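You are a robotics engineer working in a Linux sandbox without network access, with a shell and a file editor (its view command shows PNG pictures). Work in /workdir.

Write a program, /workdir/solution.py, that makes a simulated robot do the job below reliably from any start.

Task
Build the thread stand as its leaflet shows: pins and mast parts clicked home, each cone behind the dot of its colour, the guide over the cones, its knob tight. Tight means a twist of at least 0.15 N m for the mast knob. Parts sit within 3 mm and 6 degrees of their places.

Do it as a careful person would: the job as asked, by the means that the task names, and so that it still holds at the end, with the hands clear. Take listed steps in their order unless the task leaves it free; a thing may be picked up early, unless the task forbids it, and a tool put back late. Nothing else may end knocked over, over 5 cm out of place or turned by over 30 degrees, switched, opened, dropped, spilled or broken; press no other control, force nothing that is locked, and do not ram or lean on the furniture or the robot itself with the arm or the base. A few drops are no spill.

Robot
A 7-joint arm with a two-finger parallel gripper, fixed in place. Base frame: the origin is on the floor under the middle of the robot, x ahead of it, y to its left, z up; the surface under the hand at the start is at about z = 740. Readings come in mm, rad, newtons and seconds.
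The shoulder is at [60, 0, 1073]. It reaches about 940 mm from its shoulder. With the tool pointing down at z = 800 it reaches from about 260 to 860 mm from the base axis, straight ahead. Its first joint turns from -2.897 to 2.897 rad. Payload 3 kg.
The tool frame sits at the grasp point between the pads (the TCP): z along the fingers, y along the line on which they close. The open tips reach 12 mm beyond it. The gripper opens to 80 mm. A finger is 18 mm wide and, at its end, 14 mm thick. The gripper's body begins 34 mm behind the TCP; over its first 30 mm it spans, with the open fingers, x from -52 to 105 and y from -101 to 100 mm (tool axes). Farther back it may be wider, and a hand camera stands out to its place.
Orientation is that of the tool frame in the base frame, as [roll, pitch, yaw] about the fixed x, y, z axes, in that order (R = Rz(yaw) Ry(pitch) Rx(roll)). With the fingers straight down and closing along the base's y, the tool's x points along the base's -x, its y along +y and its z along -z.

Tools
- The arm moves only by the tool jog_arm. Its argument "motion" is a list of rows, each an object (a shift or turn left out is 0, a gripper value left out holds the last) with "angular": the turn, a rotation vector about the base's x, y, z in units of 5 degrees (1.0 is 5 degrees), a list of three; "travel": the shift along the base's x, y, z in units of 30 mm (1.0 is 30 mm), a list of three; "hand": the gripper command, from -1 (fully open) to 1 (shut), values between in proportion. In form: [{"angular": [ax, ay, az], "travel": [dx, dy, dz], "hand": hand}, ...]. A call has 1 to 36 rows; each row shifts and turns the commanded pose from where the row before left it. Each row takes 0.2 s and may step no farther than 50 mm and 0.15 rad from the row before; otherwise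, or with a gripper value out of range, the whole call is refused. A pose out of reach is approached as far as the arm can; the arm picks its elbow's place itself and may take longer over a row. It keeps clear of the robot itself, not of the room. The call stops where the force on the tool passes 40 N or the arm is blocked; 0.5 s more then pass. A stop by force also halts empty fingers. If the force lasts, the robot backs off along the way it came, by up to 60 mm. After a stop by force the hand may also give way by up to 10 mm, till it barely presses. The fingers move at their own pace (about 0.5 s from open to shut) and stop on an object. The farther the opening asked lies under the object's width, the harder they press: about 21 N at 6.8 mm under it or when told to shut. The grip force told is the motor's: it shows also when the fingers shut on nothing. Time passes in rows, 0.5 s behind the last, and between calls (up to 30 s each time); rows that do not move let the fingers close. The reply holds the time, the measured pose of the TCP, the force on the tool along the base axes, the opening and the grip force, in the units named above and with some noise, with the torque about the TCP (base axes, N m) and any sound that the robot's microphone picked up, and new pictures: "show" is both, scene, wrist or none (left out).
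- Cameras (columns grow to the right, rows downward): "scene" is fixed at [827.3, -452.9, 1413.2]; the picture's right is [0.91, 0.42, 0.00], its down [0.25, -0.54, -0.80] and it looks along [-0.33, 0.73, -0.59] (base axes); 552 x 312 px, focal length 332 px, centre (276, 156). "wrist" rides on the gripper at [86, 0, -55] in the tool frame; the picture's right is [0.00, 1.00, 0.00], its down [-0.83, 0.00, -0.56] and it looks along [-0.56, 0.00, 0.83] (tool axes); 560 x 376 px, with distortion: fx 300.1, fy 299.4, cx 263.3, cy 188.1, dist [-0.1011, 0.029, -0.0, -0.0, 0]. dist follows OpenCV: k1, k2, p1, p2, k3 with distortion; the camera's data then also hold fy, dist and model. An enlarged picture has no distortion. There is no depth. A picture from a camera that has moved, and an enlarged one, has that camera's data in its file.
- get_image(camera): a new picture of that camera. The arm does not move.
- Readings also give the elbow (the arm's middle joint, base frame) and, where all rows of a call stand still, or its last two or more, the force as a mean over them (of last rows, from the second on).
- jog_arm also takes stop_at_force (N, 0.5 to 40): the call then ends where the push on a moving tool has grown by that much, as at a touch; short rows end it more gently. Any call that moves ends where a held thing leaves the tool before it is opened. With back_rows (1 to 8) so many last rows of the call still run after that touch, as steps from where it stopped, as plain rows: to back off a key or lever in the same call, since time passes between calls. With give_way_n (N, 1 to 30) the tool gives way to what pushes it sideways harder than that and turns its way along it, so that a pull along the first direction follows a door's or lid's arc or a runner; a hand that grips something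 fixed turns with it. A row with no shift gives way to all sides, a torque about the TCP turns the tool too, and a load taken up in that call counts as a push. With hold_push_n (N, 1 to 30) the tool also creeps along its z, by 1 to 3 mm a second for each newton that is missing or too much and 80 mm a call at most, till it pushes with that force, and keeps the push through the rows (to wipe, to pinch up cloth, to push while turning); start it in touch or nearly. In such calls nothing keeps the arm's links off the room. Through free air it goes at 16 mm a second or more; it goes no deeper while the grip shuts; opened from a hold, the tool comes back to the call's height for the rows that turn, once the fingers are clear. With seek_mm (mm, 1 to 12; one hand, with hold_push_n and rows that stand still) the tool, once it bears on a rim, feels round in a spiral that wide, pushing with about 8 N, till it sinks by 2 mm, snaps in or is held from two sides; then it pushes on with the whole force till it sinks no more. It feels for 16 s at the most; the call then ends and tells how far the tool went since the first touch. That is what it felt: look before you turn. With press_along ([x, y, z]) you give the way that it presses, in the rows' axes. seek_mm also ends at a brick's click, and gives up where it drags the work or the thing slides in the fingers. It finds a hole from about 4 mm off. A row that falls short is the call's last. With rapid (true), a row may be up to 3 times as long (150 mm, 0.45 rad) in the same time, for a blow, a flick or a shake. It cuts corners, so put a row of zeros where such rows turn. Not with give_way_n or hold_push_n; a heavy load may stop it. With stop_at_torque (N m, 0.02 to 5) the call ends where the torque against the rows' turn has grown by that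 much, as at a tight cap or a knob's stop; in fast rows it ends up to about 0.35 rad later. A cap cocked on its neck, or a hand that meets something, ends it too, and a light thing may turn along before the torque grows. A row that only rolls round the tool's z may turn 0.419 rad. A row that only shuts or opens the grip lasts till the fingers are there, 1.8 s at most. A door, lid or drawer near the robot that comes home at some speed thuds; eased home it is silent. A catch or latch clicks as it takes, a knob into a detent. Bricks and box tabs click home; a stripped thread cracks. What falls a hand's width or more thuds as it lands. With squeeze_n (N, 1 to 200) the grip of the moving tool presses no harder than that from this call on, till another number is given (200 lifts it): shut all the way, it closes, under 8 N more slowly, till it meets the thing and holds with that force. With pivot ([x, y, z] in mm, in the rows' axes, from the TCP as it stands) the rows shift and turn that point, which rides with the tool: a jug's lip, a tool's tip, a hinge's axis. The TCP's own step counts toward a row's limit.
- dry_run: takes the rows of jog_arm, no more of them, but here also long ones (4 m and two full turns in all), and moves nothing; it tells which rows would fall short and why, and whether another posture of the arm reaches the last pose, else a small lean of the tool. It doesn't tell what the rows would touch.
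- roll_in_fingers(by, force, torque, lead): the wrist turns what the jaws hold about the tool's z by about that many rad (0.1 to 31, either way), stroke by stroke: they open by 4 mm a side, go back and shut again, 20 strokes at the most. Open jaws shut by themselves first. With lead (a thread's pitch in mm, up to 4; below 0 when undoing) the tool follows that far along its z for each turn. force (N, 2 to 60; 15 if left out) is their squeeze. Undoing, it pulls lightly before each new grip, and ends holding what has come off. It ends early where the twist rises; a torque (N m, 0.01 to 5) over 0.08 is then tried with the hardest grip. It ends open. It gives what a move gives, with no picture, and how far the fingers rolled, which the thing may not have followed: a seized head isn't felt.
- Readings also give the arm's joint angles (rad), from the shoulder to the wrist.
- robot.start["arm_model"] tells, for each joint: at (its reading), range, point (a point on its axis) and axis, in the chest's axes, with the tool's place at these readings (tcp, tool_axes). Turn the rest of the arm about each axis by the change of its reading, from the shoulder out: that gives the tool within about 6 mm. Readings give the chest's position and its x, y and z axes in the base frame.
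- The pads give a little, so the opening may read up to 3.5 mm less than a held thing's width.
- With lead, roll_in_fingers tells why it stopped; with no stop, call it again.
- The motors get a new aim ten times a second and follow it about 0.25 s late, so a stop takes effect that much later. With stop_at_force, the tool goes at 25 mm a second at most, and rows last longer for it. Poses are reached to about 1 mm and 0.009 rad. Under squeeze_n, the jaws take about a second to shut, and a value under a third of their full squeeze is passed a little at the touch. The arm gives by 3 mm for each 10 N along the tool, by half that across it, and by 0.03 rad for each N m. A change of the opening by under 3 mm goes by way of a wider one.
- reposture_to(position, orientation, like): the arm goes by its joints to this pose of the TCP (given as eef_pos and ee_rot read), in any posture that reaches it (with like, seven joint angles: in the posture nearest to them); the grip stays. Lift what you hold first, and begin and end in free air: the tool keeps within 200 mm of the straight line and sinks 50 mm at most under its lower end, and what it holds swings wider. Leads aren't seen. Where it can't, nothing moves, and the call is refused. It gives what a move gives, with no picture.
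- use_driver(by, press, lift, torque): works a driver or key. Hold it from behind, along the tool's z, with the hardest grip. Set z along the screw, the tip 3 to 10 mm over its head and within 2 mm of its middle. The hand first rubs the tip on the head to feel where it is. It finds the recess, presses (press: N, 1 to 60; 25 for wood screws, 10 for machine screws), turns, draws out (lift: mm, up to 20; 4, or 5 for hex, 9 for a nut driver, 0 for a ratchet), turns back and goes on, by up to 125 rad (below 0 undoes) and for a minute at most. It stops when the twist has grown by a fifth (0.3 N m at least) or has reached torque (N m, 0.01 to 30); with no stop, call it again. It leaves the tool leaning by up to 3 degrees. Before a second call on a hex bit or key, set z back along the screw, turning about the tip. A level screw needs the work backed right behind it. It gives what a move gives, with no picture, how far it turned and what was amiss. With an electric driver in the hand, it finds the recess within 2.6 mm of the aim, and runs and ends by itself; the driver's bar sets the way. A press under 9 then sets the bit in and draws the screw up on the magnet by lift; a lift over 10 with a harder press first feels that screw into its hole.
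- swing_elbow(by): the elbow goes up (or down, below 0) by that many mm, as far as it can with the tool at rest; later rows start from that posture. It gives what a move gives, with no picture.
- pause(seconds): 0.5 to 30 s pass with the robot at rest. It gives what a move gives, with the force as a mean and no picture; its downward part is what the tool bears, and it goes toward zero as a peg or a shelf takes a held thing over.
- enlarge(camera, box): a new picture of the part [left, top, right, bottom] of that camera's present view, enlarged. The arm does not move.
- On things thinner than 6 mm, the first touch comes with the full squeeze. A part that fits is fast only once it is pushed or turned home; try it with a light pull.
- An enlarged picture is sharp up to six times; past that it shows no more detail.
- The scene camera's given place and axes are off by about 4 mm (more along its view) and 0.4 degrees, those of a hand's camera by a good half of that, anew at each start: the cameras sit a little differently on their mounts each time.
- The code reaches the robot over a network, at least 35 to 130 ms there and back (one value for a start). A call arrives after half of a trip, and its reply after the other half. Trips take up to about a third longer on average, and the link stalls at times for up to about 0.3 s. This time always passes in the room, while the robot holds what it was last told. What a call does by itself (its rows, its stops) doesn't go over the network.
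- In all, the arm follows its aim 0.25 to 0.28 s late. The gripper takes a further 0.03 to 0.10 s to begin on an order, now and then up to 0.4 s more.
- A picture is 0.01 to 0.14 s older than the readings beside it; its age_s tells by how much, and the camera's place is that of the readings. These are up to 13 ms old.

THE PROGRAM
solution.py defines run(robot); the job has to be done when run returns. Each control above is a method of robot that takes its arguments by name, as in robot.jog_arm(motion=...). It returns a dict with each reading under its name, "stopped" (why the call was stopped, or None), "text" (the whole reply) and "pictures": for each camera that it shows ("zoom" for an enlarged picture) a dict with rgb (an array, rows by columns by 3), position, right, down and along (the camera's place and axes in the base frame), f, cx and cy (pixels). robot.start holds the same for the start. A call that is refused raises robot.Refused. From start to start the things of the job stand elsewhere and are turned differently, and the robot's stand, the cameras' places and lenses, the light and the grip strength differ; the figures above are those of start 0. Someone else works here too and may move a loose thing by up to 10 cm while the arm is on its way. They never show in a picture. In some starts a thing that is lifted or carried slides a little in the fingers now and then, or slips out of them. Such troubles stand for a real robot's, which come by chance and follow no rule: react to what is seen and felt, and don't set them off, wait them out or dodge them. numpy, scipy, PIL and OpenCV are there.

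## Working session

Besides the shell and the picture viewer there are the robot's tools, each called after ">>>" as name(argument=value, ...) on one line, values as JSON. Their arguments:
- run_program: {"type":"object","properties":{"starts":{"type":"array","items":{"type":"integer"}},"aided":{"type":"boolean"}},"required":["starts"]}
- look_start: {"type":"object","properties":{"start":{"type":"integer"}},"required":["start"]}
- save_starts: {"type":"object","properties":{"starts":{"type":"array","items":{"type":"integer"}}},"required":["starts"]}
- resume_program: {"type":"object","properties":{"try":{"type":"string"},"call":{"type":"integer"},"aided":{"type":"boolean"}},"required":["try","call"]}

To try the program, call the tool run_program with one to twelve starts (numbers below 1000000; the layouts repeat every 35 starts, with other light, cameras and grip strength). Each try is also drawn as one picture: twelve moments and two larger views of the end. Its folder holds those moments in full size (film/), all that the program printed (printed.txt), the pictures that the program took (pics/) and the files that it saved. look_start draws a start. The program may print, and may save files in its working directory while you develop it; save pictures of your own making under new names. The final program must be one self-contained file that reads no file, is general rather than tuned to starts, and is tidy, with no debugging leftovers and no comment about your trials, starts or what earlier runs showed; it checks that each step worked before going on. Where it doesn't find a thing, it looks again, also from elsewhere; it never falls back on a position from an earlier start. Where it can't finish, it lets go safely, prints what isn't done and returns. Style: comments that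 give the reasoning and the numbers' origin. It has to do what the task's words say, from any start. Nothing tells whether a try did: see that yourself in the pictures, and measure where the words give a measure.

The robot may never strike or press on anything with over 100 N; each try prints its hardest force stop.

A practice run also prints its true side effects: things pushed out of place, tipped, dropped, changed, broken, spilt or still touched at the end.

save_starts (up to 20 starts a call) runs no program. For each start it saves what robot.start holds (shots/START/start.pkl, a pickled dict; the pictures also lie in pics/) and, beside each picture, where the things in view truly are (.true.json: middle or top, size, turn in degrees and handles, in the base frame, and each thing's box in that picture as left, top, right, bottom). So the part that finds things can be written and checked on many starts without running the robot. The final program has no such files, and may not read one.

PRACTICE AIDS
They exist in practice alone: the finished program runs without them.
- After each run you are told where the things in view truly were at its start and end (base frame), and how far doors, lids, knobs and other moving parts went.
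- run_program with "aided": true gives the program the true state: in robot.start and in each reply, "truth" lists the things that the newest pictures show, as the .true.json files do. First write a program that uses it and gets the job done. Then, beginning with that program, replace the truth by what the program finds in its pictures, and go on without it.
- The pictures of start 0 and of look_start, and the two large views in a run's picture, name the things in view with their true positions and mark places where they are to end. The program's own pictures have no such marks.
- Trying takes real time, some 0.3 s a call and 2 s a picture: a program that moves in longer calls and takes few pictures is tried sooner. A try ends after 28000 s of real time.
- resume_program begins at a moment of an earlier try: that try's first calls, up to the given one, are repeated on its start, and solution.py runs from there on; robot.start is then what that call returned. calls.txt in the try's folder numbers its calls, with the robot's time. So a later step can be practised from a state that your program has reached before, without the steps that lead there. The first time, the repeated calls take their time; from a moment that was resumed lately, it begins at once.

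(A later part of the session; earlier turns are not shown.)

```bash
cd /workdir && cat src/e_plate.py src/f_world.py src/g_find.py
```

```text
def find_plate(view, before=None, built=()):
    """The plate's pose by its row of four dots with the row of four holes behind it, or None.

    What is built on it covers the holes; then its pose before tells which way round it is.
    """
    middle = view.on_level(view.size / 2, PLATE_TOP)
    corner = middle - (450, 450, 0)
    image, valid = view.plan_view(corner, (900, 900), 1.0)
    # A closing a little wider than a dot paints dots and holes over with the plate's white.
    ground = cv2.morphologyEx(image, cv2.MORPH_CLOSE, cv2.getStructuringElement(cv2.MORPH_ELLIPSE, (21, 21)))
    marks = (((image + 8) / (ground + 8)).min(2) < 0.76) & valid
    _, _, stats, centres = cv2.connectedComponentsWithStats(marks.astype(np.uint8))
    # Holes (71 mm2) and dots (154 mm2) are round spots; blur may widen or thin them.
    area, extent = stats[:, cv2.CC_STAT_AREA], stats[:, 2:4].max(1)
    spots = np.c_[centres[:, ::-1], 0 * area][(area > 25) & (area < 330) & (extent ** 2 < 2.4 * area)] + corner
    pattern = np.array([(x, y, 0) for y in (DOT_ROW, 0) for x in PIN_PLACES] + [(0, MAST_ROW, 0)], float)
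    guesses = []
    for a, b in np.argwhere(np.abs(np.linalg.norm(spots[:, None] - spots, axis=2) - 198) < 6):
        axes = turn(Z, bearing(spots[b] - spots[a]))
        T = pose((spots[a] + spots[b]) / 2 - DOT_ROW * axes[:, 1], axes)
        hits = np.linalg.norm(carry(T, pattern)[:, None] - spots, axis=2).min(1) < 4
        if hits.sum() >= 6 or before is not None and hits[:4].all() and angle(axes[:, 0], before[:3, 0]) < 60:
            view.screen = [Thing(thing.shape, T @ np.linalg.inv(before) @ thing.T) for thing in built]
            guesses.append(refine(PLATE, T, [view], (10, 10, 3, 0.1, 0.1, 5)))
    T, quality = max(guesses, key=lambda guess: guess[1], default=(None, 0))
    return T if quality > 0.55 else None


def calibrate(views, plate):
    """The camera's mount and the plate's pose that fit pictures of the plate from several sides."""
    mount = np.zeros(6)
    # The task puts the camera about 2.5 mm and 0.25 degrees off; the plate lies level.
    slack = np.r_[[3.0] * 3, [0.005] * 3, [20.0] * 3, [0.003, 0.003, 0.2]]
    poses = [refine(PLATE, search(PLATE, [plate], lattice(*[np.arange(-10, 11.0)] * 2, [0]), [view])[0][1],
                    [view], (5, 5, 3, 1, 1, 2))[0] for view in views]
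    for reach in (1.0, 1.0, 0.7, 0.5):
        matches = [(view, *view.match(PLATE, T, reach)) for view, T in zip(views, poses)]

        def misfit(change):
            T = nudged(plate, change[6:], np.zeros(3))
            errors = [(change + np.r_[mount, np.zeros(6)]) / slack * 0.5]
            for view, points, found, normals, strength in matches:
                view.remount(mount + change[:6])
                error = ((view.project(carry(T, points)) - found) * normals).sum(1) / view.scale(T[:3, 3])
                errors.append(error * np.sqrt(strength))
            return np.concatenate(errors)

        change = least_squares(misfit, np.zeros(12), loss="soft_l1", f_scale=0.4, x_scale=slack).x
        misfit(change)
        mount, plate = mount + change[:6], nudged(plate, change[6:], np.zeros(3))
        poses = [plate] * len(views)
    return mount, plate


def colours(points, views):
    """The middle colour at these points over all views that show them."""
    seen = [view.sample(view.rgb, view.project(points))[view.shows(view.project(points))] for view in views]
    return np.median(np.vstack(seen), 0)


def white_of(plate, views):
    """The plate's colour, as the measure for all others.

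    In bright pictures it is clipped and has lost the light's cast. That shows on the board around it,
    which is otherwise redder than the plate by 0.35 at the most.
    """
    white = colours(carry(plate, lattice(np.arange(-120, 121, 20), [25], [0])), views)
    board = colours(carry(plate, lattice(np.arange(-200, 201, 10), (-170, -75, 92), [BOARD_TOP - PLATE_TOP])), views)
    red, _, blue = np.log((board + 3) / (white + 3))
    return white * np.exp(max(0, red - blue - 0.35) * np.array([0.5, 0, -0.5]))


def find_board(plate, views):
    """The board lies under the plate and square to it, where brown inside its rim meets wood outside."""
    guess = pose((*plate[:2, 3], BOARD_TOP), turn(Z, bearing(plate[:3, 0])))
    rim = BOARD.creases[BOARD.creases[:, 2] == 0]
    outward = np.sign(rim[:, :3]) * (1 - np.abs(rim[:, 3:])) * (3, 3, 0)
    shifts = lattice(np.arange(-120, 121, 3.0), np.arange(-75, 76, 3.0), [0])
    score = np.zeros(len(shifts))
    for view in views:
        inner, outer = (view.project(carry(guess, rim[:, :3] + k * outward + shifts[:, None])) for k in (-1, 1))
        brown = view.paint("brown")
        score += ((view.sample(brown, inner) - view.sample(brown, outer)) * view.shows(inner) * view.shows(outer)).sum(1)
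    return refine(BOARD, guess @ pose(shifts[score.argmax()]), views, (3, 3, 0.1, 0.01, 0.01, 1), reach=(2, 2))[0]


def find_rack(rack, board, views, known):
    """A pale rack stands on the board and along it, where nothing else does; None if it doesn't show."""
    places = lattice(*[np.arange(a, b, 2.5) for a, b in zip(BOARD.low - rack.low, BOARD.high - rack.high)][:2], [0])
    shifts = places @ board[:3, :3].T
    cores = carry(board, rack.core) + shifts[:, None]
    shifts = shifts[np.min([thing.distance(cores) for thing in known], (0, 2)) > 5]
    fits = [refine(rack, guess, views, (3, 3, 0.1, 0.01, 0.01, 1), reach=(4, 3, 1.5, 1))
            for _, guess in search(rack, [board], shifts, views, keep=12, peaks=12)]
    # The long rack laid over the short one fits but for one end, which then isn't pale.
    T, quality = max(fits, key=lambda fit: fit[1] * coloured(rack, fit[0], views) ** 3, default=(None, 0))
    return T if quality > 0.3 else None


def find_leaflet(board, views):
    """The leaflet stands behind the board and faces it."""
    poses = [board @ pose((0, 150, BENCH + 3 - BOARD_TOP), turn(Z, yaw) @ turn(X, -LEAFLET_LEAN))
             for yaw in np.arange(-24, 25, 2)]
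    shifts = lattice(np.arange(-180, 181, 6.0), np.arange(0, 211, 6.0), [0]) @ board[:3, :3].T
    return max((refine(LEAFLET, T, views, (9, 9, 0.1, 0.1, 0.1, 3), reach=(6, 4, 3, 2))
                for _, T in search(LEAFLET, poses, shifts, views, blur=4, keep=3)), key=lambda fit: fit[1])[0]


def hue(points, views):
    _, red, green = views[0].tone(colours(points, views))
    return bearing((red, green))


class Thing:
    """A shape at a pose. doubt: how far off that pose may be."""

    def __init__(self, shape, T, doubt=0.0):
        self.shape, self.T, self.doubt = shape, T, doubt
        self.hue = None    # of a cone's thread

    @property
    def middle(self):
        return carry(self.T, self.shape.middle)

    def meets(self, low, high):
        """Whether its bounding box reaches into that one."""
        half = np.abs(self.T[:3, :3]) @ (self.shape.high - self.shape.low) / 2
        return bool((self.middle + half > low).all() and (self.middle - half < high).all())

    def distance(self, points):
        return self.shape.distance((points - self.T[:3, 3]) @ self.T[:3, :3])


def block(T, low, high, doubt=0.0):
    return Thing(Shape(boxes=[(low, high)], edged=False), T, doubt)


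# The hand's body, the plug and the camera on it, and the wrist: low corner, high corner, room to keep.
HAND = [((-33, -102, -100), (33, 102, -34), 4), ((-53, -35, -110), (-33, 35, -45), 5),
        ((33, -32, -110), (107, 32, -44), 6), ((-60, -60, -260), (60, 60, -100), 15)]
HAND_SKIN = np.vstack([np.insert(box_skin(low, high, 9 + room / 2), 3, room, 1) for low, high, room in HAND])


@functools.lru_cache(100)
def hand_skin(opening):
    """Points on the hand, in the tool frame, each with the room that it needs."""
    fingers = np.vstack([box_skin(low, high, 5) for low, high in finger_boxes(opening)])
    return np.vstack([np.insert(fingers, 3, 1.0, 1), HAND_SKIN])


def rooms(T, skin, things):
    """For each thing, how much more room than they need the hand and forearm have with the tool at T, up to 20."""
    points = np.vstack([carry(T, skin[:, :3]), forearm(T)])
    needs = np.r_[skin[:, 3], np.full(len(FOREARM), FOREARM_RADIUS)]
    low, high = (points - needs[:, None]).min(0) - 25, (points + needs[:, None]).max(0) + 25
    return np.array([min(20, (thing.distance(points) - needs).min() - thing.doubt) if thing.meets(low, high)
                     else 20 for thing in things])


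def room(T, skin, things):
    return rooms(T, skin, things).min(initial=20)


def route(start, goal, skin, things):
    """Poses that lead to the goal: straight if that is free, else over the top at the lowest free height."""
    ends = [(T[:3, 3], rooms(T, skin, things) - 1) for T in (start, goal)]

    def free(A, B, upright):
        for T in between(A, B, 15):
            # The hand may be close to a thing at either end; on its way it gains room, up to 12.
            need = np.min([np.minimum(at_end, 1) if upright else at_end + 0.2 * np.linalg.norm(T[:3, 3] - end)
                           for end, at_end in ends], 0)
            if not reachable(T, 3) or (rooms(T, skin, things) < np.minimum(need, 12)).any():
                return False
        return True

    if free(start, goal, False):
        return [goal]
    top = max(start[2, 3], goal[2, 3])
    for z in np.arange(top, max(top + 70, 1200), 25):
        up, over = (shifted(T, Z * (z - T[2, 3])) for T in (start, goal))
        if free(up, over, False) and free(start, up, True) and free(over, goal, True):
            return [up, over, goal]
    return None


def hidden(points, eye, things):
    """Which of the points the things hide from the eye."""
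    covered = np.zeros(len(points), bool)
    if len(points):
        rays = points + np.r_[1.5:180:4, 190:300:20][:, None, None] * unit(eye - points)
        low, high = rays[[0, -1]].min((0, 1)), rays[[0, -1]].max((0, 1))
        for thing in things:
            if thing.meets(low, high):
                covered |= (thing.distance(rays) < -0.3).any(0)
    return covered


CONVINCING = 0.42   # real parts show over half of their edges, chance likenesses under a third


def ground(points, floors):
    """The height of what lies under the points: bench, board, plate or rack."""
    height = np.full(points.shape[:-1], BENCH)
    for floor in floors:
        local = carry(np.linalg.inv(floor.T), points)[..., :2]
        height[box_distance(local, floor.shape.low[:2], floor.shape.high[:2]) < 0] = floor.T[2, 3] + floor.shape.height
    return height


def leanings(part, T, floors):
    """A small part may lie half on an edge of the board, which is 9 thick: the tilts that this allows at T."""
    if part not in (CAP, HOLDER, KNOB):
        return []
    downhill = lattice((-1, 0, 1), (-1, 0, 1), [0]) @ floors[1].T[:3, :3].T
    heights = ground(T[:3, 3] + downhill * (part.high[0] + 15), floors)
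    slope = -(heights - heights.mean()) @ downhill
    if np.ptp(heights) < 1:
        return []
    return [turn(np.cross(Z, way), np.degrees(np.arcsin(9 / (share * part.high[0]))))
            for way in downhill if way.any() and angle(way, slope) < 50 for share in (1.0, 1.35, 2.0)]


def propped(part, T, floors):
    """A toppled part's turn when it lies across a step: the slope that brings its middle lowest."""
    way = unit(T[:3, 2] * (1, 1, 0))
    along = np.linspace(-0.5, 0.5, 21) * part.height
    slopes = np.arange(-30, 31, 2.0)
    heights = ground(carry(T, part.middle) + np.outer(along, way), floors) - np.outer(np.tan(np.radians(slopes)), along)
    return turn(np.cross(way, Z), slopes[np.argmin(heights.max(1) + 0.01 * np.abs(slopes))]) @ T[:3, :3]


def rests(part, axes, toppled):
    """The ways in which a part may rest on level ground."""
    if toppled:
        # In steps that move its ends by about 4 mm.
        yaws = np.linspace(0, 360, 4 * int(0.2 * part.size), endpoint=False)
        ways = [turn(Z, yaw) @ turn(X, tilt) for tilt in part.lies for yaw in (yaws if tilt < 180 else [0])]
    elif part is GUIDE:
        ways = [turn(Z, yaw) for yaw in range(0, 360, 5)]
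    else:
        ways = [turn(Z, yaw) for yaw in range(0, 90, 30 if part.sides else 90)]
    return [axes @ R for R in ways]


def centred(part, middle, ways):
    return [pose(middle - R @ part.middle, R) for R in ways]


def coloured(part, T, views):
    """The share of the part's body that has its colour, over the views that show it."""
    core = carry(T, part.core)
    shares = [[]]
    for view in views:
        pixels = view.project(core)
        pixels = pixels[view.shows(pixels) & ~hidden(core, view.eye, view.screen)]
        shares.append(view.sample(view.paint(part.paint), pixels) if part.paint else np.ones(len(pixels)))
    shares = np.concatenate(shares)
    return shares.mean() if len(shares) > 8 else 0.0


def discover(part, views, spots, floors, known, count, toppled=False, phantoms=()):
    """Up to count parts of a kind that the views show around the spots (30 mm apart) and that aren't known yet.

    phantoms: places where a close look has found nothing; a likeness there has to be much better to count.
    """
    floors = floors if toppled else floors[:3]    # what stands at a rack stands in it
    ways = rests(part, floors[1].T[:3, :3], toppled)
    cell = lattice(*[np.linspace(-15, 15, 7 if part is GUIDE else 11)] * 2, [0])
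    if not part.paint:
        views = [view.unexplained([thing for thing in known if thing is not floors[0]]) for view in views]
    guesses = []
    for spot in spots if ways and count > 0 else ():
        middles = spot + cell
        middles[:, 2] = ground(middles, floors) + (carry(pose(axes=ways[0]), part.middle - part.hull)[:, 2]).max()
        near = [view for view in views if view.shows(view.project(middles)).mean() > 0.5]
        fills = [view.sample(view.paint(part.paint), view.project(middles)) if part.paint else np.ones(1)
                 for view in near]
        # The plate is as white as the guide, and too small to hold it unseen.
        if not near or np.max(fills) < 0.6 or part is GUIDE and middles[:, 2].max() > PLATE_TOP:
            continue
        free = [k for k, view in enumerate(near) if not hidden(middles[::10], view.eye, known).all()]
        if free and np.mean([fills[k] for k in free], 0).max() > 0.5:
            poses = centred(part, spot, ways)
            if not toppled:
                poses += centred(part, spot, leanings(part, pose(spot), floors))
            elif np.ptp(ground(spot + cell * part.height / 30, floors)) > 1:
                poses += centred(part, spot, [propped(part, T, floors) for T in poses if abs(T[2, 2]) < 0.9])
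            guesses += search(part, poses, cell, [near[k] for k in free], keep=1, floors=floors)

    def vacant(T, things):
        # Core points lie 3 mm inside the part, so they can't be right next to another one.
        # Heights are less sure: a part may seem sunk into what it rests on.
        return all((thing.distance(carry(T, part.core)) < (-2 if thing in floors else 2)).mean() < 0.25
                   for thing in things)

    for view in views:
        view.screen = known
    tried, fits = [], []
    for _, T in sorted(guesses, key=lambda guess: -guess[0]):
        guess = Thing(part, T)
        if len(tried) < 2 * count + 5 and vacant(T, known) and all(np.linalg.norm(guess.middle - p) > 7 for p in tried):
            tried.append(guess.middle)
            near = [view for view in views if view.shows(view.project(carry(T, part.core))).mean() > 0.3]
            fits.append(locate(guess, near, floors, span=4))
    things = []
    for T, quality in sorted(fits, key=lambda fit: -fit[1]):
        doubted = any(np.linalg.norm(carry(T, part.middle) - place) < 12 for place in phantoms)
        if len(things) < count and quality > CONVINCING + 0.15 * doubted and vacant(T, known + things):
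            things.append(Thing(part, T, 2.0))
    return things


def locate(thing, views, floors=(), span=6.0):
    """A part's exact pose within span of where it is thought to be, and how well that fits the views.

    A picture says little about range, so a pose that rests level on the floors (or, without any, keeps
    its height) is preferred to a freely fitted one, which has to fit clearly better.
    """
    part, T = thing.shape, thing.T
    tilt = angle(T[:3, 2], Z)
    rest = min([0] + part.lies, key=lambda rest: abs(rest - tilt))
    level = swing(T[:3, 2], turn(Z, bearing(T[:3, 2])) @ turn(Y, rest) @ Z) @ T[:3, :3]
    if rest == 0 and part in (PIN, MAST, EXTENSION):
        floors = ()    # a rack or the stand holds it
    steps = np.arange(-span, span + 0.1, 1.0)
    shifts = lattice(steps, steps, [0])

    def fits(guesses, slack):
        return [refine(part, guess, views, slack, reach=(2, 1.5, 1, 0.7, 0.5)) for guess in guesses]

    def best_places(ways, **options):
        return [guess for _, guess in search(part, centred(part, thing.middle, ways), shifts, views,
                                             blur=0.8, floors=floors, **options)]

    # Thin steel looks much the same anywhere along the line of sight, so several places are tried.
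    guesses = best_places([level], peaks=1 if part.paint else 3) + ([] if floors else centred(part, thing.middle, [level]))
    best = max(fits(guesses, (4, 4, 0.01, 0.01, 0.01, 10)), key=lambda fit: fit[1], default=(T, 0.0))
    if floors:
        guesses = [T, best[0]] + best_places([T[:3, :3]] if rest else leanings(part, T, floors), keep=2)
        aslant = max(fits(guesses, (4, 4, 2, 10, 10, 10)), key=lambda fit: fit[1])
        if aslant[1] > best[1] + 0.07:
            best = aslant
    # Coloured shade can spoil the colour test, so only a very good fit may do without it.
    return best[0], best[1] * min(1.0, 0.65 + 0.7 * coloured(part, best[0], views))


def telling(part, T, views, way):
    """The evidence for a pose from those edges alone that a slide along the way moves: its ends, not its sides."""
    total = 0.0
    for view in views:
        points, found, normals, strength = view.match(part, T, 0.7)
        pixels = view.project(carry(T, points))
        across = (unit(view.project(carry(T, points) + way) - pixels) * normals).sum(1)
        error = ((found - pixels) * normals).sum(1) / view.scale(carry(T, part.middle))
        total += across ** 2 @ (strength / (1 + (error / 0.6) ** 4) - 0.5)
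    return total


def held(load, tool, views):
    """Where a part now sits in the fingers, in the tool frame, or None if it doesn't show there.

    The flat pads centre it and keep its axis in their plane. In that plane it can swing, and slide
    under its weight. A shift along the camera's line of sight wouldn't show, so none is fitted.
    """
    part = load.shape
    axis = unit(load.T[:3, 2] * (1, 0, 1))
    frame = pose(carry(load.T, part.grip) * (1, 0, 1), np.c_[np.cross(Y, axis), Y, axis])
    spin = bearing(frame[:3, :3].T @ load.T[:3, 0])
    R = turn(Z, spin - wrap(spin, 90))
    views = [view.within(tool @ frame) for view in views]

    def fit(T, slide, swing=0.3):
        return refine(part, T, views, (0.01, 0.3, slide, 0.3, swing, 1), reach=(1.5, 1, 0.7, 0.5), about=part.grip)

    before = fit(pose(-R @ part.grip, R), 0.01)[0]
    down = unit(-(tool @ frame)[2, :3] * (1, 0, 1))
    slid = max(0.0, frame[:3, 3] @ frame[:3, :3] @ down)
    # Most often it hasn't moved since the last look: a slide has to win by two edge points.
    slide = max(np.arange(-slid - 6, 34 - slid, 0.7),
                key=lambda by: telling(part, shifted(before, by * down), views, down) - min(abs(by), 2))
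    best = fit(shifted(before, slide * down), 1)
    swings = [nudged(before, np.radians([0, 0, 0, 0, by, 0]), part.grip) for by in range(-48, 49, 2)]
    for _, T in search(part, swings, np.outer(np.arange(-3, 21), down), views, blur=0.8, keep=2, peaks=2):
        swung = fit(T, 2, 3)
        # Faint steel fits a slight swing about as well as none, and a wide one may fit lines in the background.
        if swung[1] > best[1] + (0.08 if part.paint else 0.22) + 0.01 * angle(swung[0][:3, 2], before[:3, 2]):
            best = swung
    return frame @ best[0] if best[1] > 0.3 else None
```

```bash
cd /workdir && cat src/h_plan.py src/j_bench.py
```

```text
class Seat:
    """Where a part belongs.

    on: the thing that takes it; offset: its final place in that thing's frame; depth: how far above that
    it first meets the thing; push: the force that seats it; fall: how far it may slide by itself, down a pin.
    """

    def __init__(self, on, offset, depth, push=0.0, fall=0.0, axes=np.eye(3)):
        self.on, self.offset, self.depth, self.push, self.fall = on, pose(offset, axes), depth, push, fall

    @property
    def T(self):
        return self.on.T @ self.offset


class Step:
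    """One part of the stand: its seat, the part as it will sit there, and for a cone the dot it goes behind."""

    def __init__(self, part, seat, dot=None):
        self.part, self.seat, self.dot = part, seat, dot
        self.thing = Thing(part, seat.T, 0.5)


def spins(part):
    return range(0, 360, 360 // part.sides if part.sides else 15)


class Grasp:
    """A tool pose that takes a part. aside: how far the closing fingers first drag the part, as a vector."""

    def __init__(self, T, cost, way, aside):
        self.T, self.cost, self.way, self.aside = T, cost, way, aside
        self.opening = None


def on_pad(T, line):
    """For how many mm a line of points on a part, 1 mm apart, lies against the pads."""
    points = (line - T[:3, 3]) @ T[:3, :3]
    return ((np.abs(points[:, 0]) < 9) & (np.abs(points[:, 2] - 1.5) < 10.5)).sum()


def grasps(thing, floors, awkward):
    """The ways to take a part; upright and deep is cheap.

    Awkward ones are for a round part that is fenced in or at the end of the reach: the hand may then be
    canted, stand beside the part, take it by its top and stretch out almost fully.
    """
    part = thing.shape
    line = carry(thing.T, lattice([part.grip[0]], [part.grip[1]], np.arange(0.5, part.height)))
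    cants, rises, offsets = (range(-20, 21, 5), (0, 5, 10), (0, -10, 10, -20, 20)) if awkward else ([0], [0], [0])
    pitches = range(-35, 36, 5) if awkward else range(-70, 71, 5)
    for spin, pitch, cant in itertools.product((90, 270) if part is GUIDE else spins(part), pitches, cants):
        R = thing.T[:3, :3] @ turn(Z, spin) @ turn(X, cant) @ tool_axes(0, pitch)
        tilt, sideways = angle(R[:, 2], -Z), abs(90 - angle(R[:, 1], Z))
        if tilt > 62 or sideways > 25:
            continue
        flank = thing.T[:3, :3] @ turn(Z, spin) @ Y * part.width / 2
        for rise, offset in itertools.product(rises, offsets):
            # The hand pitches about the lower half of its pads, and rises till its tips clear the ground.
            aside = offset * unit(flank * (1, 1, 0))
            T = pose(carry(thing.T, part.grip + (rise - 6) * Z) - 6 * R[:, 2] + aside, R)
            if not reachable(T, 5 if awkward else 15):
                continue
            spread = part.width / 2 + np.linspace(0, 21 + abs(offset), 4)
            tips = carry(T, lattice((-11, 0, 11), np.r_[spread, -spread], [12]))[:, None] + lattice((-2, 2), (-2, 2), [0])
            T = shifted(T, Z * max(0.0, (ground(tips, floors) + 2.0 - tips[..., 2]).max()))
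            contact = min(on_pad(T, line + by) for by in (aside + flank, aside - flank, -np.sign(offset) * flank))
            if contact >= 5:
                # A part that points away from the camera hides its own foot and its seat.
                cost = (0.6 * abs(pitch) + 1.5 * max(0, -20 - pitch) + 0.5 * tilt + sideways
                        + 4 * max(0, 10 - contact) + 0.4 * abs(offset) + 8 * (not reachable(T, 9)))
                yield Grasp(T, cost, (spin if part is GUIDE else 0, pitch), aside)


def plan_release(load, seat, things, roll):
    """The best (cost, tool pose) at which to let go of the load at its seat, or None."""
    part = load.shape
    if part is KNOB and seat.push and angle(load.T[:3, 2], -Z) > 8:
        return None    # it is turned about the tool's axis
    skin = hand_skin(part.width + 10)
    options = []
    for spin in spins(part):
        T = seat.T @ pose(axes=turn(Z, spin)) @ np.linalg.inv(load.T)
        if reachable(T) and reachable(shifted(T, Z * (seat.depth + 40))):
            # Room to roll either way is worth more than a short way; the knob needs it for its strokes.
            options.append((0.02 * abs(wrist_roll(T) - roll) + 0.2 * max(0, abs(wrist_roll(T) - 45) - 110), T))
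    best = None
    for cost, T in sorted(options, key=lambda option: option[0]):
        lowest = None
        for fall in np.arange(seat.fall, -1, -3.0):
            if not best or cost + 0.3 * fall < best[0]:
                spare = room(shifted(T, Z * fall), skin, things)
                if spare < 0:
                    break
                lowest = cost + 0.3 * fall + (0 if seat.fall > 5 else max(0, 4 - spare)), shifted(T, Z * fall)
        if lowest and (not best or lowest[0] < best[0]) and all(
                room(shifted(T, Z * up), skin, things) >= 0 for up in np.arange(seat.fall + 15, seat.depth + 40, 15)):
            best = lowest
    return best


APPROACH = 55.0   # the hand's last look is from this far back along its fingers


def backed(T, by=APPROACH):
    return shifted(T, -by * T[:3, 2])


def plan_grasp(thing, seat, floors, others, roll, avoid=(), least=0.0, awkward=False):
    """The best grasp from which a part can be put on a seat (if one is given), or None.

    avoid: tool poses that have failed; least: the room that the hand must have to spare.
    """
    part = thing.shape
    options = list(grasps(thing, floors, awkward))
    for grasp in options:
        failed = any(np.abs(grasp.T - bad)[:3, :3].max() < 0.3 for bad in avoid)
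        grasp.cost += 0.03 * abs(wrist_roll(grasp.T) - roll) + 30 * failed
    releases, best, best_cost = {}, None, np.inf
    for grasp in sorted(options, key=lambda grasp: grasp.cost):
        T = grasp.T
        way = [T] + [backed(T, by) for by in (15, 35, APPROACH)] + [shifted(T, Z * up) for up in (20, 40)]
        if grasp.cost >= best_cost:
            break
        if not all(reachable(U, 5) for U in way):
            continue
        dragged = carry(thing.T, part.hull) + grasp.aside + 2 * Z
        if grasp.aside.any() and any(other.distance(dragged).min() < 0 for other in floors + others):
            continue
        for gap, penalty in ((14, 0), (8, 8)):
            opening = min(80, round(part.width + gap + 2 * np.linalg.norm(grasp.aside)))
            skin = hand_skin(opening)
            if room(T, skin, others) < least or room(T, skin, [Thing(part, thing.T)] + floors) < 0:
                continue
            spare = min(room(U, skin, others) for U in way)
            cost = grasp.cost + penalty + 2.5 * max(0, 8 - spare)
            if spare < least or cost >= best_cost:
                continue
            if seat:
                if grasp.way not in releases:
                    releases[grasp.way] = plan_release(Thing(part, np.linalg.inv(T) @ thing.T), seat, floors + others, roll)
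                cost += releases[grasp.way][0] if releases[grasp.way] else np.inf
            if cost < best_cost:
                best, best_cost, grasp.opening = grasp, cost, opening
    return best
class Bench:
    """What is known of the things on the bench, and the looking that keeps it true."""

    def __init__(self, arm):
        self.arm = arm
        self.plate = self.board = None
        self.frame = None             # the plate's pose as first found: x runs along the bench
        self.extent = [-410, 440]     # of the board and the loose parts along it
        self.floors = [block(pose(Z * BENCH), (-2000, -2000, -99), (2000, 2000, 0))]
        self.fixed, self.loose, self.built = [], [], []
        self.dots, self.phantoms = [], []
        self.load = None              # what the fingers hold, in the tool frame
        self.last_seen = None         # where to look first for a part that has gone

    def things(self, but=None):
        return [thing for thing in self.floors + self.fixed + self.loose + self.built if thing is not but]

    def bounds(self):
        """Walls may stand at the bench's ends: the hand goes no farther along it than the kit makes it."""
        places = [carry(np.linalg.inv(self.frame), thing.middle)[0] for thing in self.loose]
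        self.extent = [min(places + self.extent), max(places + self.extent)]
        return [block(self.frame, (-2000, -900, -99), (self.extent[0] - 120, 900, 900)),
                block(self.frame, (self.extent[1] + 120, -900, -99), (2000, 900, 900))]

    def skin(self, opening):
        """Points on the hand and on what it holds, while the fingers go to that opening."""
        skin = hand_skin(max(self.arm.opening, opening or 0))
        if self.load:
            return np.vstack([skin, np.insert(carry(self.load.T, self.load.shape.skin()), 3, 1.0, 1)])
        return skin

    def travel(self, goal, opening=None, step=45.0):
        way = route(self.arm.T, goal, self.skin(opening), self.things())
        if way is None:
            raise Trouble("no free way")
        self.arm.move(*way, opening=opening, step=step if len(way) == 1 else 45.0)
        self.arm.tidy_posture()

    def go_see(self, points, distance, dip, apart=()):
        """Take the camera to where it sees the points well, along a line apart from the given ones."""
        arm, target = self.arm, points.mean(0)
        options = []
        for heading, steep in lattice(range(0, 360, 15), range(dip - 32, min(dip + 17, 90), 8)):
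            T = arm.facing(target, heading, steep, distance)
            if reachable(T):
                eye = arm.camera(T).eye
                options.append((abs(steep - dip) + 0.06 * abs(wrist_roll(T) - wrist_roll(arm.T))
                                + 80 * hidden(points, eye, self.fixed + self.built + self.floors[2:]).mean()
                                + sum(max(0, 40 - angle(target - eye, line)) for line in apart), T))
        # The hand keeps over the tallest loose part, wherever that may have been put.
        cover = block(pose(Z * (BOARD_TOP + MAST.height)), (-2000, -2000, -99), (2000, 2000, 0))
        opening = None if self.load else 80
        obstacles, skin = self.things() + self.bounds() + [cover], self.skin(opening)
        failures = 0
        for _, T in sorted(options, key=lambda option: option[0]):
            if failures < 4 and room(T, skin, obstacles) > 5:
                try:
                    return self.travel(T, opening)
                except Trouble:
                    failures += 1
        raise Trouble("no place to look from")

    def look_at(self, thing, margin=14):
        return self.arm.look(around(thing.shape, thing.T, margin), self.things(but=thing))

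    def confirm(self, thing, views):
        """Bring a loose part's pose up to date; strike it from the books if it isn't there any more."""
        T, quality = locate(thing, views[-1:], self.floors)
        if quality < CONVINCING:
            self.loose.remove(thing)
            self.phantoms.append(thing.middle)
            self.last_seen = thing.middle
            raise Trouble("it is not where it was")
        thing.T = T
        if len(views) > 1:
            # The earlier view fixes the range, unless the part was moved in between.
            T, quality = locate(thing, views, self.floors, span=2)
            if quality > CONVINCING and np.linalg.norm(T[:3, 3] - thing.T[:3, 3]) < 3:
                thing.T = T

    def inspect(self, thing):
        """Confirm a loose part by a close look from two sides."""
        views = []
        for _ in range(2):
            self.go_see(carry(thing.T, thing.shape.core), 270, 64, [thing.middle - view.eye for view in views])
            views.append(self.look_at(thing))
            self.confirm(thing, views)

    def find_plate(self):
        """Sweep the hand camera round, starting where the scene camera is aimed."""
        arm = self.arm
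        scene = Camera(arm.robot.start["pictures"]["scene"], np.zeros(6))
        aim = bearing(scene.on_level(scene.size / 2, BENCH) - SHOULDER)
        arm.move(shifted(arm.T, Z * max(0, BENCH + 320 - arm.place[2])))
        for by, radius in [(by, radius) for radius in (570, 450, 660) for by in (0, -30, 30, -60, 60)]:
            T = arm.facing(SHOULDER * (1, 1, 0) + turn(Z, aim + by) @ X * radius + Z * PLATE_TOP, aim + by, 70, 410)
            if reachable(T):
                arm.move(T)
                arm.tidy_posture()
                view = arm.look()
                plate = find_plate(view)
                if plate is not None:
                    return plate, view
        raise Trouble("the base plate is not to be seen")

    def overview(self, dip=80):
        """Wide pictures of the whole bench within reach."""
        views = []
        for x, y in ((-130, -90), (-370, -90), (-370, 130), (-130, 130), (130, 130), (390, 130), (390, -90), (130, -90)):
            try:
                self.go_see(carry(self.frame, [(x, y, -20)]), 400, dip)
                views.append(self.arm.look())
            except Trouble:
                continue
        return views

    def survey(self):
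        """Find the plate, true the camera on it, then find everything else."""
        arm = self.arm
        T, first = self.find_plate()
        self.frame = T
        close = []
        for by, dip, distance in ((0, 88, 260), (55, 60, 300), (0, 48, 330), (-55, 60, 300)):
            goal = arm.facing(T[:3, 3], bearing(T[:3, 1]) + by, dip, distance)
            if reachable(goal, 5) and not arm.follow([goal]):
                arm.tidy_posture()
                close.append(arm.look(around(PLATE, T, 5)))
        # Until the leaflet is placed, the hand keeps above its height behind the plate.
        self.fixed = [block(T, (-900, 130, -99), (900, 900, 235))]
        views = [first] + self.overview()
        marks = carry(T, PLATE.creases[:, :3])
        arm.mount, T = calibrate(close + [view for view in views if view.shows(view.project(marks)).mean() > 0.8], T)
        arm.white = white_of(T, views)
        for view in views:
            view.remount(arm.mount)
            view.white = arm.white
        self.dots = [hue(carry(T, lattice(x + np.arange(-3, 4), [DOT_ROW], [0])), views) for x in PIN_PLACES]
        self.plate, self.board = Thing(PLATE, T), Thing(BOARD, find_board(T, views))
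        self.floors += [self.board, self.plate]
        # The leaflet's stand fills the room under its slanted face.
        self.fixed = [block(find_leaflet(self.board.T, views), LEAFLET.low, LEAFLET.high + 90 * Y, 3.0)]
        self.take_stock(views, self.spots(), [GUIDE, CONE, HOLDER, CAP, KNOB])
        self.stock_racks(views)
        if any(self.missing(part) for part in PARTS):
            self.take_stock(views + self.overview(dip=64), self.spots(), PARTS)

    def stock_racks(self, views):
        """Steel is faint from afar, but its racks aren't. Each slot gets a close look before it is emptied."""
        for rack, steel in ((PIN_RACK, PIN), (MAST_RACK, EXTENSION)):
            T = find_rack(rack, self.board.T, views, self.floors[2:])
            if T is not None:
                self.floors.append(Thing(rack, T, 1.0))
                for foot in (T @ pose(X * slot) for slot in rack.slots):
                    if rack is MAST_RACK and self.missing(MAST) and coloured(MAST, foot, views) > 0.55:
                        self.loose.append(Thing(MAST, shifted(foot, 3 * Z), 2.0))   # it hangs on its shoulder
                    elif self.missing(steel):
                        self.loose.append(Thing(steel, foot, 2.0))

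    def find_stand(self):
        """The plate lies loose: find it afresh by its dots, and with it all that is built on it."""
        for distance in (400, 480):
            self.go_see(carry(self.plate.T, lattice(PIN_PLACES, [DOT_ROW], [0])), distance, 60)
            T = find_plate(self.arm.look(), self.plate.T, self.built)
            if T is not None:
                motion = T @ np.linalg.inv(self.plate.T)
                if np.abs(carry(motion, around(PLATE, self.plate.T, 0)) - around(PLATE, self.plate.T, 0)).max() > 2:
                    for thing in [self.plate] + self.built:
                        thing.T = motion @ thing.T
                return

    def free_places(self, part, axes, things):
        """The three freest places on the board for a part turned that way, as offsets from the board."""
        hull = (part.hull - part.middle) @ axes.T
        spots = lattice(np.arange(-360, 361, 20.0), np.arange(-120, 121, 20.0), [-hull[:, 2].min()])
        spots = spots[box_distance(spots[:, None, :2] + hull[:, :2], BOARD.low[:2], BOARD.high[:2]).max(1) < -15]
        points = carry(self.board.T, spots[:, None] + hull)
        # Tall neighbours are in the way of the hand's body, which is 100 wider than the fingers.
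        gaps = np.min([thing.distance(points).min(1) - 40 * (thing.middle[2] > BOARD_TOP + 30) for thing in things], 0)
        worth = np.minimum(gaps, 70) - 0.1 * np.abs(np.hypot(*points[:, 0, :2].T) - 560)
        for _ in range(3):
            best = worth.argmax()
            if gaps[best] > 20 and worth[best] > -99:
                yield spots[best] - axes @ part.middle
            worth[np.linalg.norm(spots - spots[best], axis=1) < 70] = -99

    def spots(self, centre=None, radius=0.0):
        spots = carry(self.frame, lattice(np.arange(-570, 601, 30.0), np.arange(-220, 350, 30.0), [0]))
        return spots if centre is None else spots[np.linalg.norm((spots - centre)[:, :2], axis=1) < radius]

    def dot_of(self, thing):
        """The number of the dot whose colour a cone has; None for other parts."""
        return None if thing.hue is None else int(np.argmin(np.abs(wrap(thing.hue - np.array(self.dots)))))

    def missing(self, part):
        return part.count - sum(thing.shape is part for thing in self.loose + self.built)

    def take_stock(self, views, spots, parts, toppled=False):
        """Add the parts that are missing from the books and show in these views."""
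        for part in parts:
            for thing in discover(part, views, spots, self.floors, self.things(), self.missing(part), toppled,
                                  self.phantoms):
                self.loose.append(thing)
                if part is CONE:
                    thing.hue = hue(carry(thing.T, part.core), views)

    def look_around(self, centre, part):
        """Look at a stretch of bench from three sides, for a part that is missing."""
        centre = np.r_[centre[:2], BOARD_TOP + 30]
        views = []
        for dip in (80, 56, 56):
            self.go_see(centre[None], 310, dip, [centre - view.eye for view in views])
            views.append(self.arm.look())
        for toppled in (False, True):
            self.take_stock(views, self.spots(centre, 190), [part], toppled)

    def hunt(self, part):
        """Look for a part that has gone: near where it was, then all over the bench."""
        if self.missing(part) and self.last_seen is not None:
            self.look_around(self.last_seen, part)
        if self.missing(part):
            views = self.overview(dip=72)
            for toppled in (False, True):
                self.take_stock(views, self.spots(), [part], toppled)
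        if self.missing(part):
            # It may lie in a light that spoils its colour: be less strict about that from now on.
            self.arm.leeway = min(0.12, self.arm.leeway + 0.04)
```

```bash
cd /workdir && sed -n 1,290p src/k_job.py
```

```text
class Job:
    """Takes the parts one by one and seats them."""

    def __init__(self, robot):
        self.arm = Arm(robot)
        self.bench = Bench(self.arm)
        self.troubles = Trouble, robot.Refused
        self.steps = []
        self.avoid = []       # grasps that have failed in the present step
        self.slack = False    # whether the knob has been undone a little

    # Choosing and taking a part

    def plan(self, thing, seat, least=0.0, things=None, awkward=False):
        bench = self.bench
        others = [other for other in (things or bench.things()) + bench.bounds()
                  if other is not thing and other not in bench.floors[:2]]
        return plan_grasp(thing, seat, bench.floors, others, wrist_roll(self.arm.T), self.avoid, least, awkward)

    def stopovers(self, thing, seat, least=0.0, things=None):
        """Seats on the free board from where a part is nearer to its own seat: righted, or better placed."""
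        bench, part = self.bench, thing.shape
        things = [other for other in things or bench.things() if other is not thing]
        taken = bench.things(but=thing)[2:] + [step.thing for step in self.steps]
        # The slim parts would stand only just, so they are laid down if the grasp allows it.
        for tilt in [90, 0] if part in (PIN, MAST, EXTENSION) else [0] + part.lies[:1]:
            for yaw in range(0, 360, 45) if tilt or part is GUIDE else [0]:
                axes = turn(Z, yaw) @ turn(X, tilt)
                for place in bench.free_places(part, axes, taken):
                    stop = Seat(bench.board, place, 0, fall=6, axes=axes)
                    if angle(thing.T[:3, 2], Z) > tilt + 45 or self.plan(Thing(part, stop.T), seat, least, things):
                        yield stop

    def moves(self, things, seat):
        """What might be done with these parts, best first, as (thing, where to, grasp or None if there is none)."""
        # Last of all, the margins give by 3 mm.
        for least in 0, -3:
            # A toppled part goes first: it may lie in the others' way.
            for toppled in True, False:
                group = [thing for thing in things if (thing.T[2, 2] < 0.7) == toppled]
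                for thing in group:
                    yield thing, seat, self.plan(thing, seat, least)
                for thing in group:
                    for stop in self.stopovers(thing, seat) if self.plan(thing, None, least) else ():
                        yield thing, stop, self.plan(thing, stop, least)
            for thing in things:
                if thing.shape in (HOLDER, CONE, CAP, KNOB):
                    yield thing, None, self.plan(thing, None, least, awkward=True)

    def choose(self, step):
        """A loose part for this step, where it can be taken to (None: just out of its corner), and how."""
        bench = self.bench
        for _ in range(2):
            things = [thing for thing in bench.loose if thing.shape is step.part and bench.dot_of(thing) == step.dot]
            things.sort(key=lambda thing: np.linalg.norm(thing.middle - SHOULDER))
            for thing, seat, grasp in self.moves(things, step.seat):
                if grasp:
                    return thing, seat, grasp
            for thing in things:
                bench.inspect(thing)
            bench.hunt(step.part)
        raise Trouble("none is found that can be taken")

    def aim(self, thing, seat, grasp):
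        """Look at the part from two sides, the second being where the grasp begins; give the final grasp."""
        arm, bench = self.arm, self.bench
        bench.go_see(carry(thing.T, thing.shape.core), 270, 64, [thing.middle - arm.camera(backed(grasp.T)).eye])
        views = [bench.look_at(thing)]
        for _ in range(4):
            bench.confirm(thing, views)
            grasp = self.plan(thing, seat, awkward=not seat) or self.plan(thing, seat, -3, awkward=not seat)
            if not grasp:
                raise Trouble("it can't be taken where it is")
            start = backed(grasp.T)
            if len(views) > 1 and np.linalg.norm(start[:3, 3] - arm.place) < 12 and angle(start[:3, 0], arm.T[:3, 0]) < 20:
                break
            bench.travel(start, grasp.opening)
            views = [views[0], bench.look_at(thing)]
        return grasp

    def fetch(self, thing, seat, grasp):
        """Take the part and lift it clear."""
        arm, bench, part = self.arm, self.bench, thing.shape
        try:
            grasp = self.aim(thing, seat, grasp)
            T = grasp.T
            bench.travel(backed(T, 32), grasp.opening, step=12)
            arm.settle(backed(T, 32), 1.0)
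            if arm.follow([T], step=8, stop_at_force=8):
                if np.linalg.norm(arm.place - T[:3, 3]) > 3:
                    arm.move(backed(T), step=15)
                    raise Trouble("the fingers met something")
                T = shifted(T, 2 * Z)   # the tips have touched the ground
            arm.settle(T)
            grip = carry(thing.T, [part.grip])
            if grip[0, 2] - ground(grip, bench.floors)[0] < 7:
                arm.press(2, rows=5)    # a thin thing that lies flat is only caught with the tips on the ground
            load = Thing(part, np.linalg.inv(arm.T) @ shifted(thing.T, grasp.aside))
            load.hue = thing.hue
            if grasp.aside.any():
                arm.jog([{"hand": 1 - opening / 40} for opening in np.arange(grasp.opening, part.width, -4)])
            arm.grip(0)
            if abs(arm.opening - part.width) > 4:
                arm.grip(grasp.opening)
                arm.move(backed(T), step=15)
                raise Trouble("the fingers missed it")
        except self.troubles:
            self.avoid.append(grasp.T)
            raise
        bench.loose.remove(thing)
        bench.load = load
        # Out of a rack, which is 21 deep, the way is along the part.
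        arm.move(shifted(arm.T, 40 * (thing.T[:3, 2] if thing.T[2, 2] > 0.99 else Z)), step=10)
        if seat:
            self.check_hold()

    def check_hold(self, *views):
        """See how the part sits in the fingers by now."""
        arm, load = self.arm, self.bench.load
        view = arm.look(around(load.shape, arm.T @ load.T, 12))
        T = held(load, arm.T, [view, *views])
        if arm.empty or T is None:
            raise Trouble("it has left the fingers" if arm.empty else "it sits askew in the fingers")
        load.T = T

    # Seating it

    def release_plan(self, seat):
        bench = self.bench
        plan = plan_release(bench.load, seat, bench.things() + bench.bounds(), wrist_roll(self.arm.T))
        return plan and plan[1]

    def above(self, seat):
        """How far the load's foot is above its final height."""
        return (self.arm.T @ self.bench.load.T)[2, 3] - seat.T[2, 3]

    def sight(self, seat, gap):
        """Look at the load and the mouth of its seat, and true both poses; tell whether the seat showed."""
        arm, load, on = self.arm, self.bench.load, seat.on
        mouth = carry(seat.T, lattice((-16, 16), (-16, 16), seat.depth + np.array([-22, gap + 10])))
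        view = arm.look(mouth, self.bench.things(but=on))
        self.check_hold(view)
        view.screen.append(Thing(load.shape, arm.T @ load.T))
        T, quality = refine(on.shape, on.T, [view], (0.5, 0.5, 0.05, 0.01, 0.01, 0.01), reach=(1.5, 1, 0.7, 0.5))
        if quality > 0.45 and np.linalg.norm(T[:3, 3] - on.T[:3, 3]) < 2:
            on.T = T
        return quality > 0.3 or on.shape is EXTENSION   # the guide and the knob hide the stud

    def line_up(self, seat):
        """Bring the load just over its seat; give the tool pose for letting go."""
        arm, bench, load = self.arm, self.bench, self.bench.load
        end = self.release_plan(seat)
        if end is None:
            raise Trouble("it can't be seated the way it is held")
        end = np.linalg.inv(seat.T) @ end @ load.T

        def tool(gap=None):
            place = end if gap is None else pose(Z * (seat.depth + gap), end[:3, :3])
            return seat.T @ place @ np.linalg.inv(load.T)

        for again in (False, True):
            # High enough for a part that has slid down in the fingers on the way.
            bench.travel(tool(30))
            arm.settle(tool(30), 1.5, load.T[:3, 3])
            if self.sight(seat, 30) or again:
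                break
            bench.find_stand()
        arm.settle(tool(max(12, self.above(seat) - seat.depth)), 1.5, load.T[:3, 3])
        if arm.follow([tool(6)], step=8, stop_at_force=6):
            # It touches early, so it hangs lower than the pictures said.
            load.T = np.linalg.inv(arm.T) @ shifted(arm.T @ load.T, Z * (seat.depth - self.above(seat)))
            raise Trouble("it met its seat too early")
        if seat.push:
            self.sight(seat, 6)
        arm.settle(tool(4), 0.4 if seat.push else 0.7, load.T[:3, 3])
        return tool()

    def slide_on(self, seat):
        """Lower a part over its pin, as far as the hand has room."""
        arm = self.arm
        end = shifted(self.line_up(seat), 1.5 * Z)
        if arm.follow([end], step=8, stop_at_force=10) and arm.place[2] > end[2, 3] + 8:
            raise Trouble("it doesn't go over its pin")

    def is_fast(self):
        """Whether the load resists a light pull."""
        return bool(self.arm.follow([shifted(self.arm.T, 7 * Z)], step=4, stop_at_force=3)) and not self.arm.empty

    def push_in(self, seat, misses):
        """Touch lightly and push home what has gone in. After a miss, feel for the hole first, wider each time."""
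        arm = self.arm
        self.line_up(seat)
        arm.snapped = False
        arm.press(4)
        if misses and not arm.snapped:
            arm.press(8, rows=36, seek_mm=min(4 * misses, 8))
        elif self.above(seat) > seat.depth - 2.5:
            raise Trouble("it stands on the rim")
        arm.press(seat.push)
        if self.bench.load.shape is GUIDE:
            if abs(self.above(seat)) > 4:
                raise Trouble("it doesn't go over the square")
            return
        if not arm.snapped and self.above(seat) < seat.depth - 4:
            arm.press(seat.push + 6)
        if not arm.snapped and not (self.above(seat) < 2 and self.is_fast()):
            raise Trouble("it didn't click")

    def screw_on(self, seat):
        """Set the knob on its stud and run it down."""
        arm = self.arm
        self.line_up(seat)
        arm.press(4)
        if abs(self.above(seat) - seat.depth) > 4:
            raise Trouble("it missed its stud")
        # The stud takes 7 turns. Stiff within 3 of them, or never, the knob is cocked or beside it.
        if arm.tighten() < 19:
            arm.roll(by=-31)
            arm.grip(0)
            if not self.is_fast():
                raise Trouble("it doesn't run down and get tight")
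            if not arm.tighten():
                self.let_go(seat.T[2, 3] + KNOB.height)
                raise Trouble("it is stuck on its stud")

    def let_go(self, clear):
        """Open just enough and rise until the fingertips are over that height."""
        arm, part = self.arm, self.bench.load.shape
        self.bench.load = None
        arm.grip(part.width + 10)
        arm.follow([shifted(arm.T, Z * max(10, clear + 30 - arm.place[2]))], step=15)

    def put_down(self, stops):
        """Set the load down, by touch, on the first of these stopovers that the hand can serve."""
        arm, bench, load = self.arm, self.bench, self.bench.load
        end = next((end for end in map(self.release_plan, stops) if end is not None), None)
        if end is None:
            raise Trouble("there is no place to put it down")
        bench.travel(shifted(end, 35 * Z))
        arm.follow([shifted(end, -25 * Z)], step=8, stop_at_force=3)
        if arm.empty:
            raise Trouble("it has left the fingers")
        thing = Thing(load.shape, end @ load.T, 2.0)
        thing.hue = load.hue
        self.let_go(carry(thing.T, load.shape.hull)[:, 2].max())
        bench.loose.append(thing)

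    def seated(self, thing):
        """Whether the pictures show the part in its place; a second look is from elsewhere."""
        bench, lines = self.bench, []
        for _ in range(3):
            view = bench.look_at(thing)
            T, quality = locate(thing, [view], span=4)
            if quality > CONVINCING and np.linalg.norm(T[:3, 3] - thing.T[:3, 3]) < 5:
                return True
            lines.append(thing.middle - view.eye)
            if len(lines) < 3:
                bench.go_see(carry(thing.T, thing.shape.core), 270, 48, lines)
        return False

    def seat_load(self, step, misses):
        """Put the load on its seat, let go and see that it has stayed there."""
        bench, part, seat, thing = self.bench, step.part, step.seat, step.thing
        if part is KNOB:
            self.screw_on(seat)
        elif seat.push:
            self.push_in(seat, misses)
        else:
            self.slide_on(seat)
        thing.T = seat.T
        self.let_go(seat.T[2, 3] + max(part.height, seat.depth))
        bench.built.append(thing)
        # What was pushed or turned home has been felt there; what is only slid on may have fallen beside its pin.
        if seat.push or self.seated(thing):
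            return
        bench.built.remove(thing)
        count, bench.last_seen = len(bench.loose), thing.middle
        bench.hunt(part)
        if len(bench.loose) > count:
            raise Trouble("it has fallen off")
        print(f"{part.name}: it is neither seen in its place nor anywhere else")
        bench.built.append(thing)

    def skew(self, guide):
        """By how many degrees the guide is turned against the row of pins."""
        bench = self.bench
        bench.find_stand()
        bench.go_see(carry(guide.T, GUIDE.core), 300, 72)
        view = bench.look_at(guide, 25)
        turns = [guide.T @ pose(axes=turn(Z, by)) for by in np.arange(-15, 15.1, 0.5)]
```

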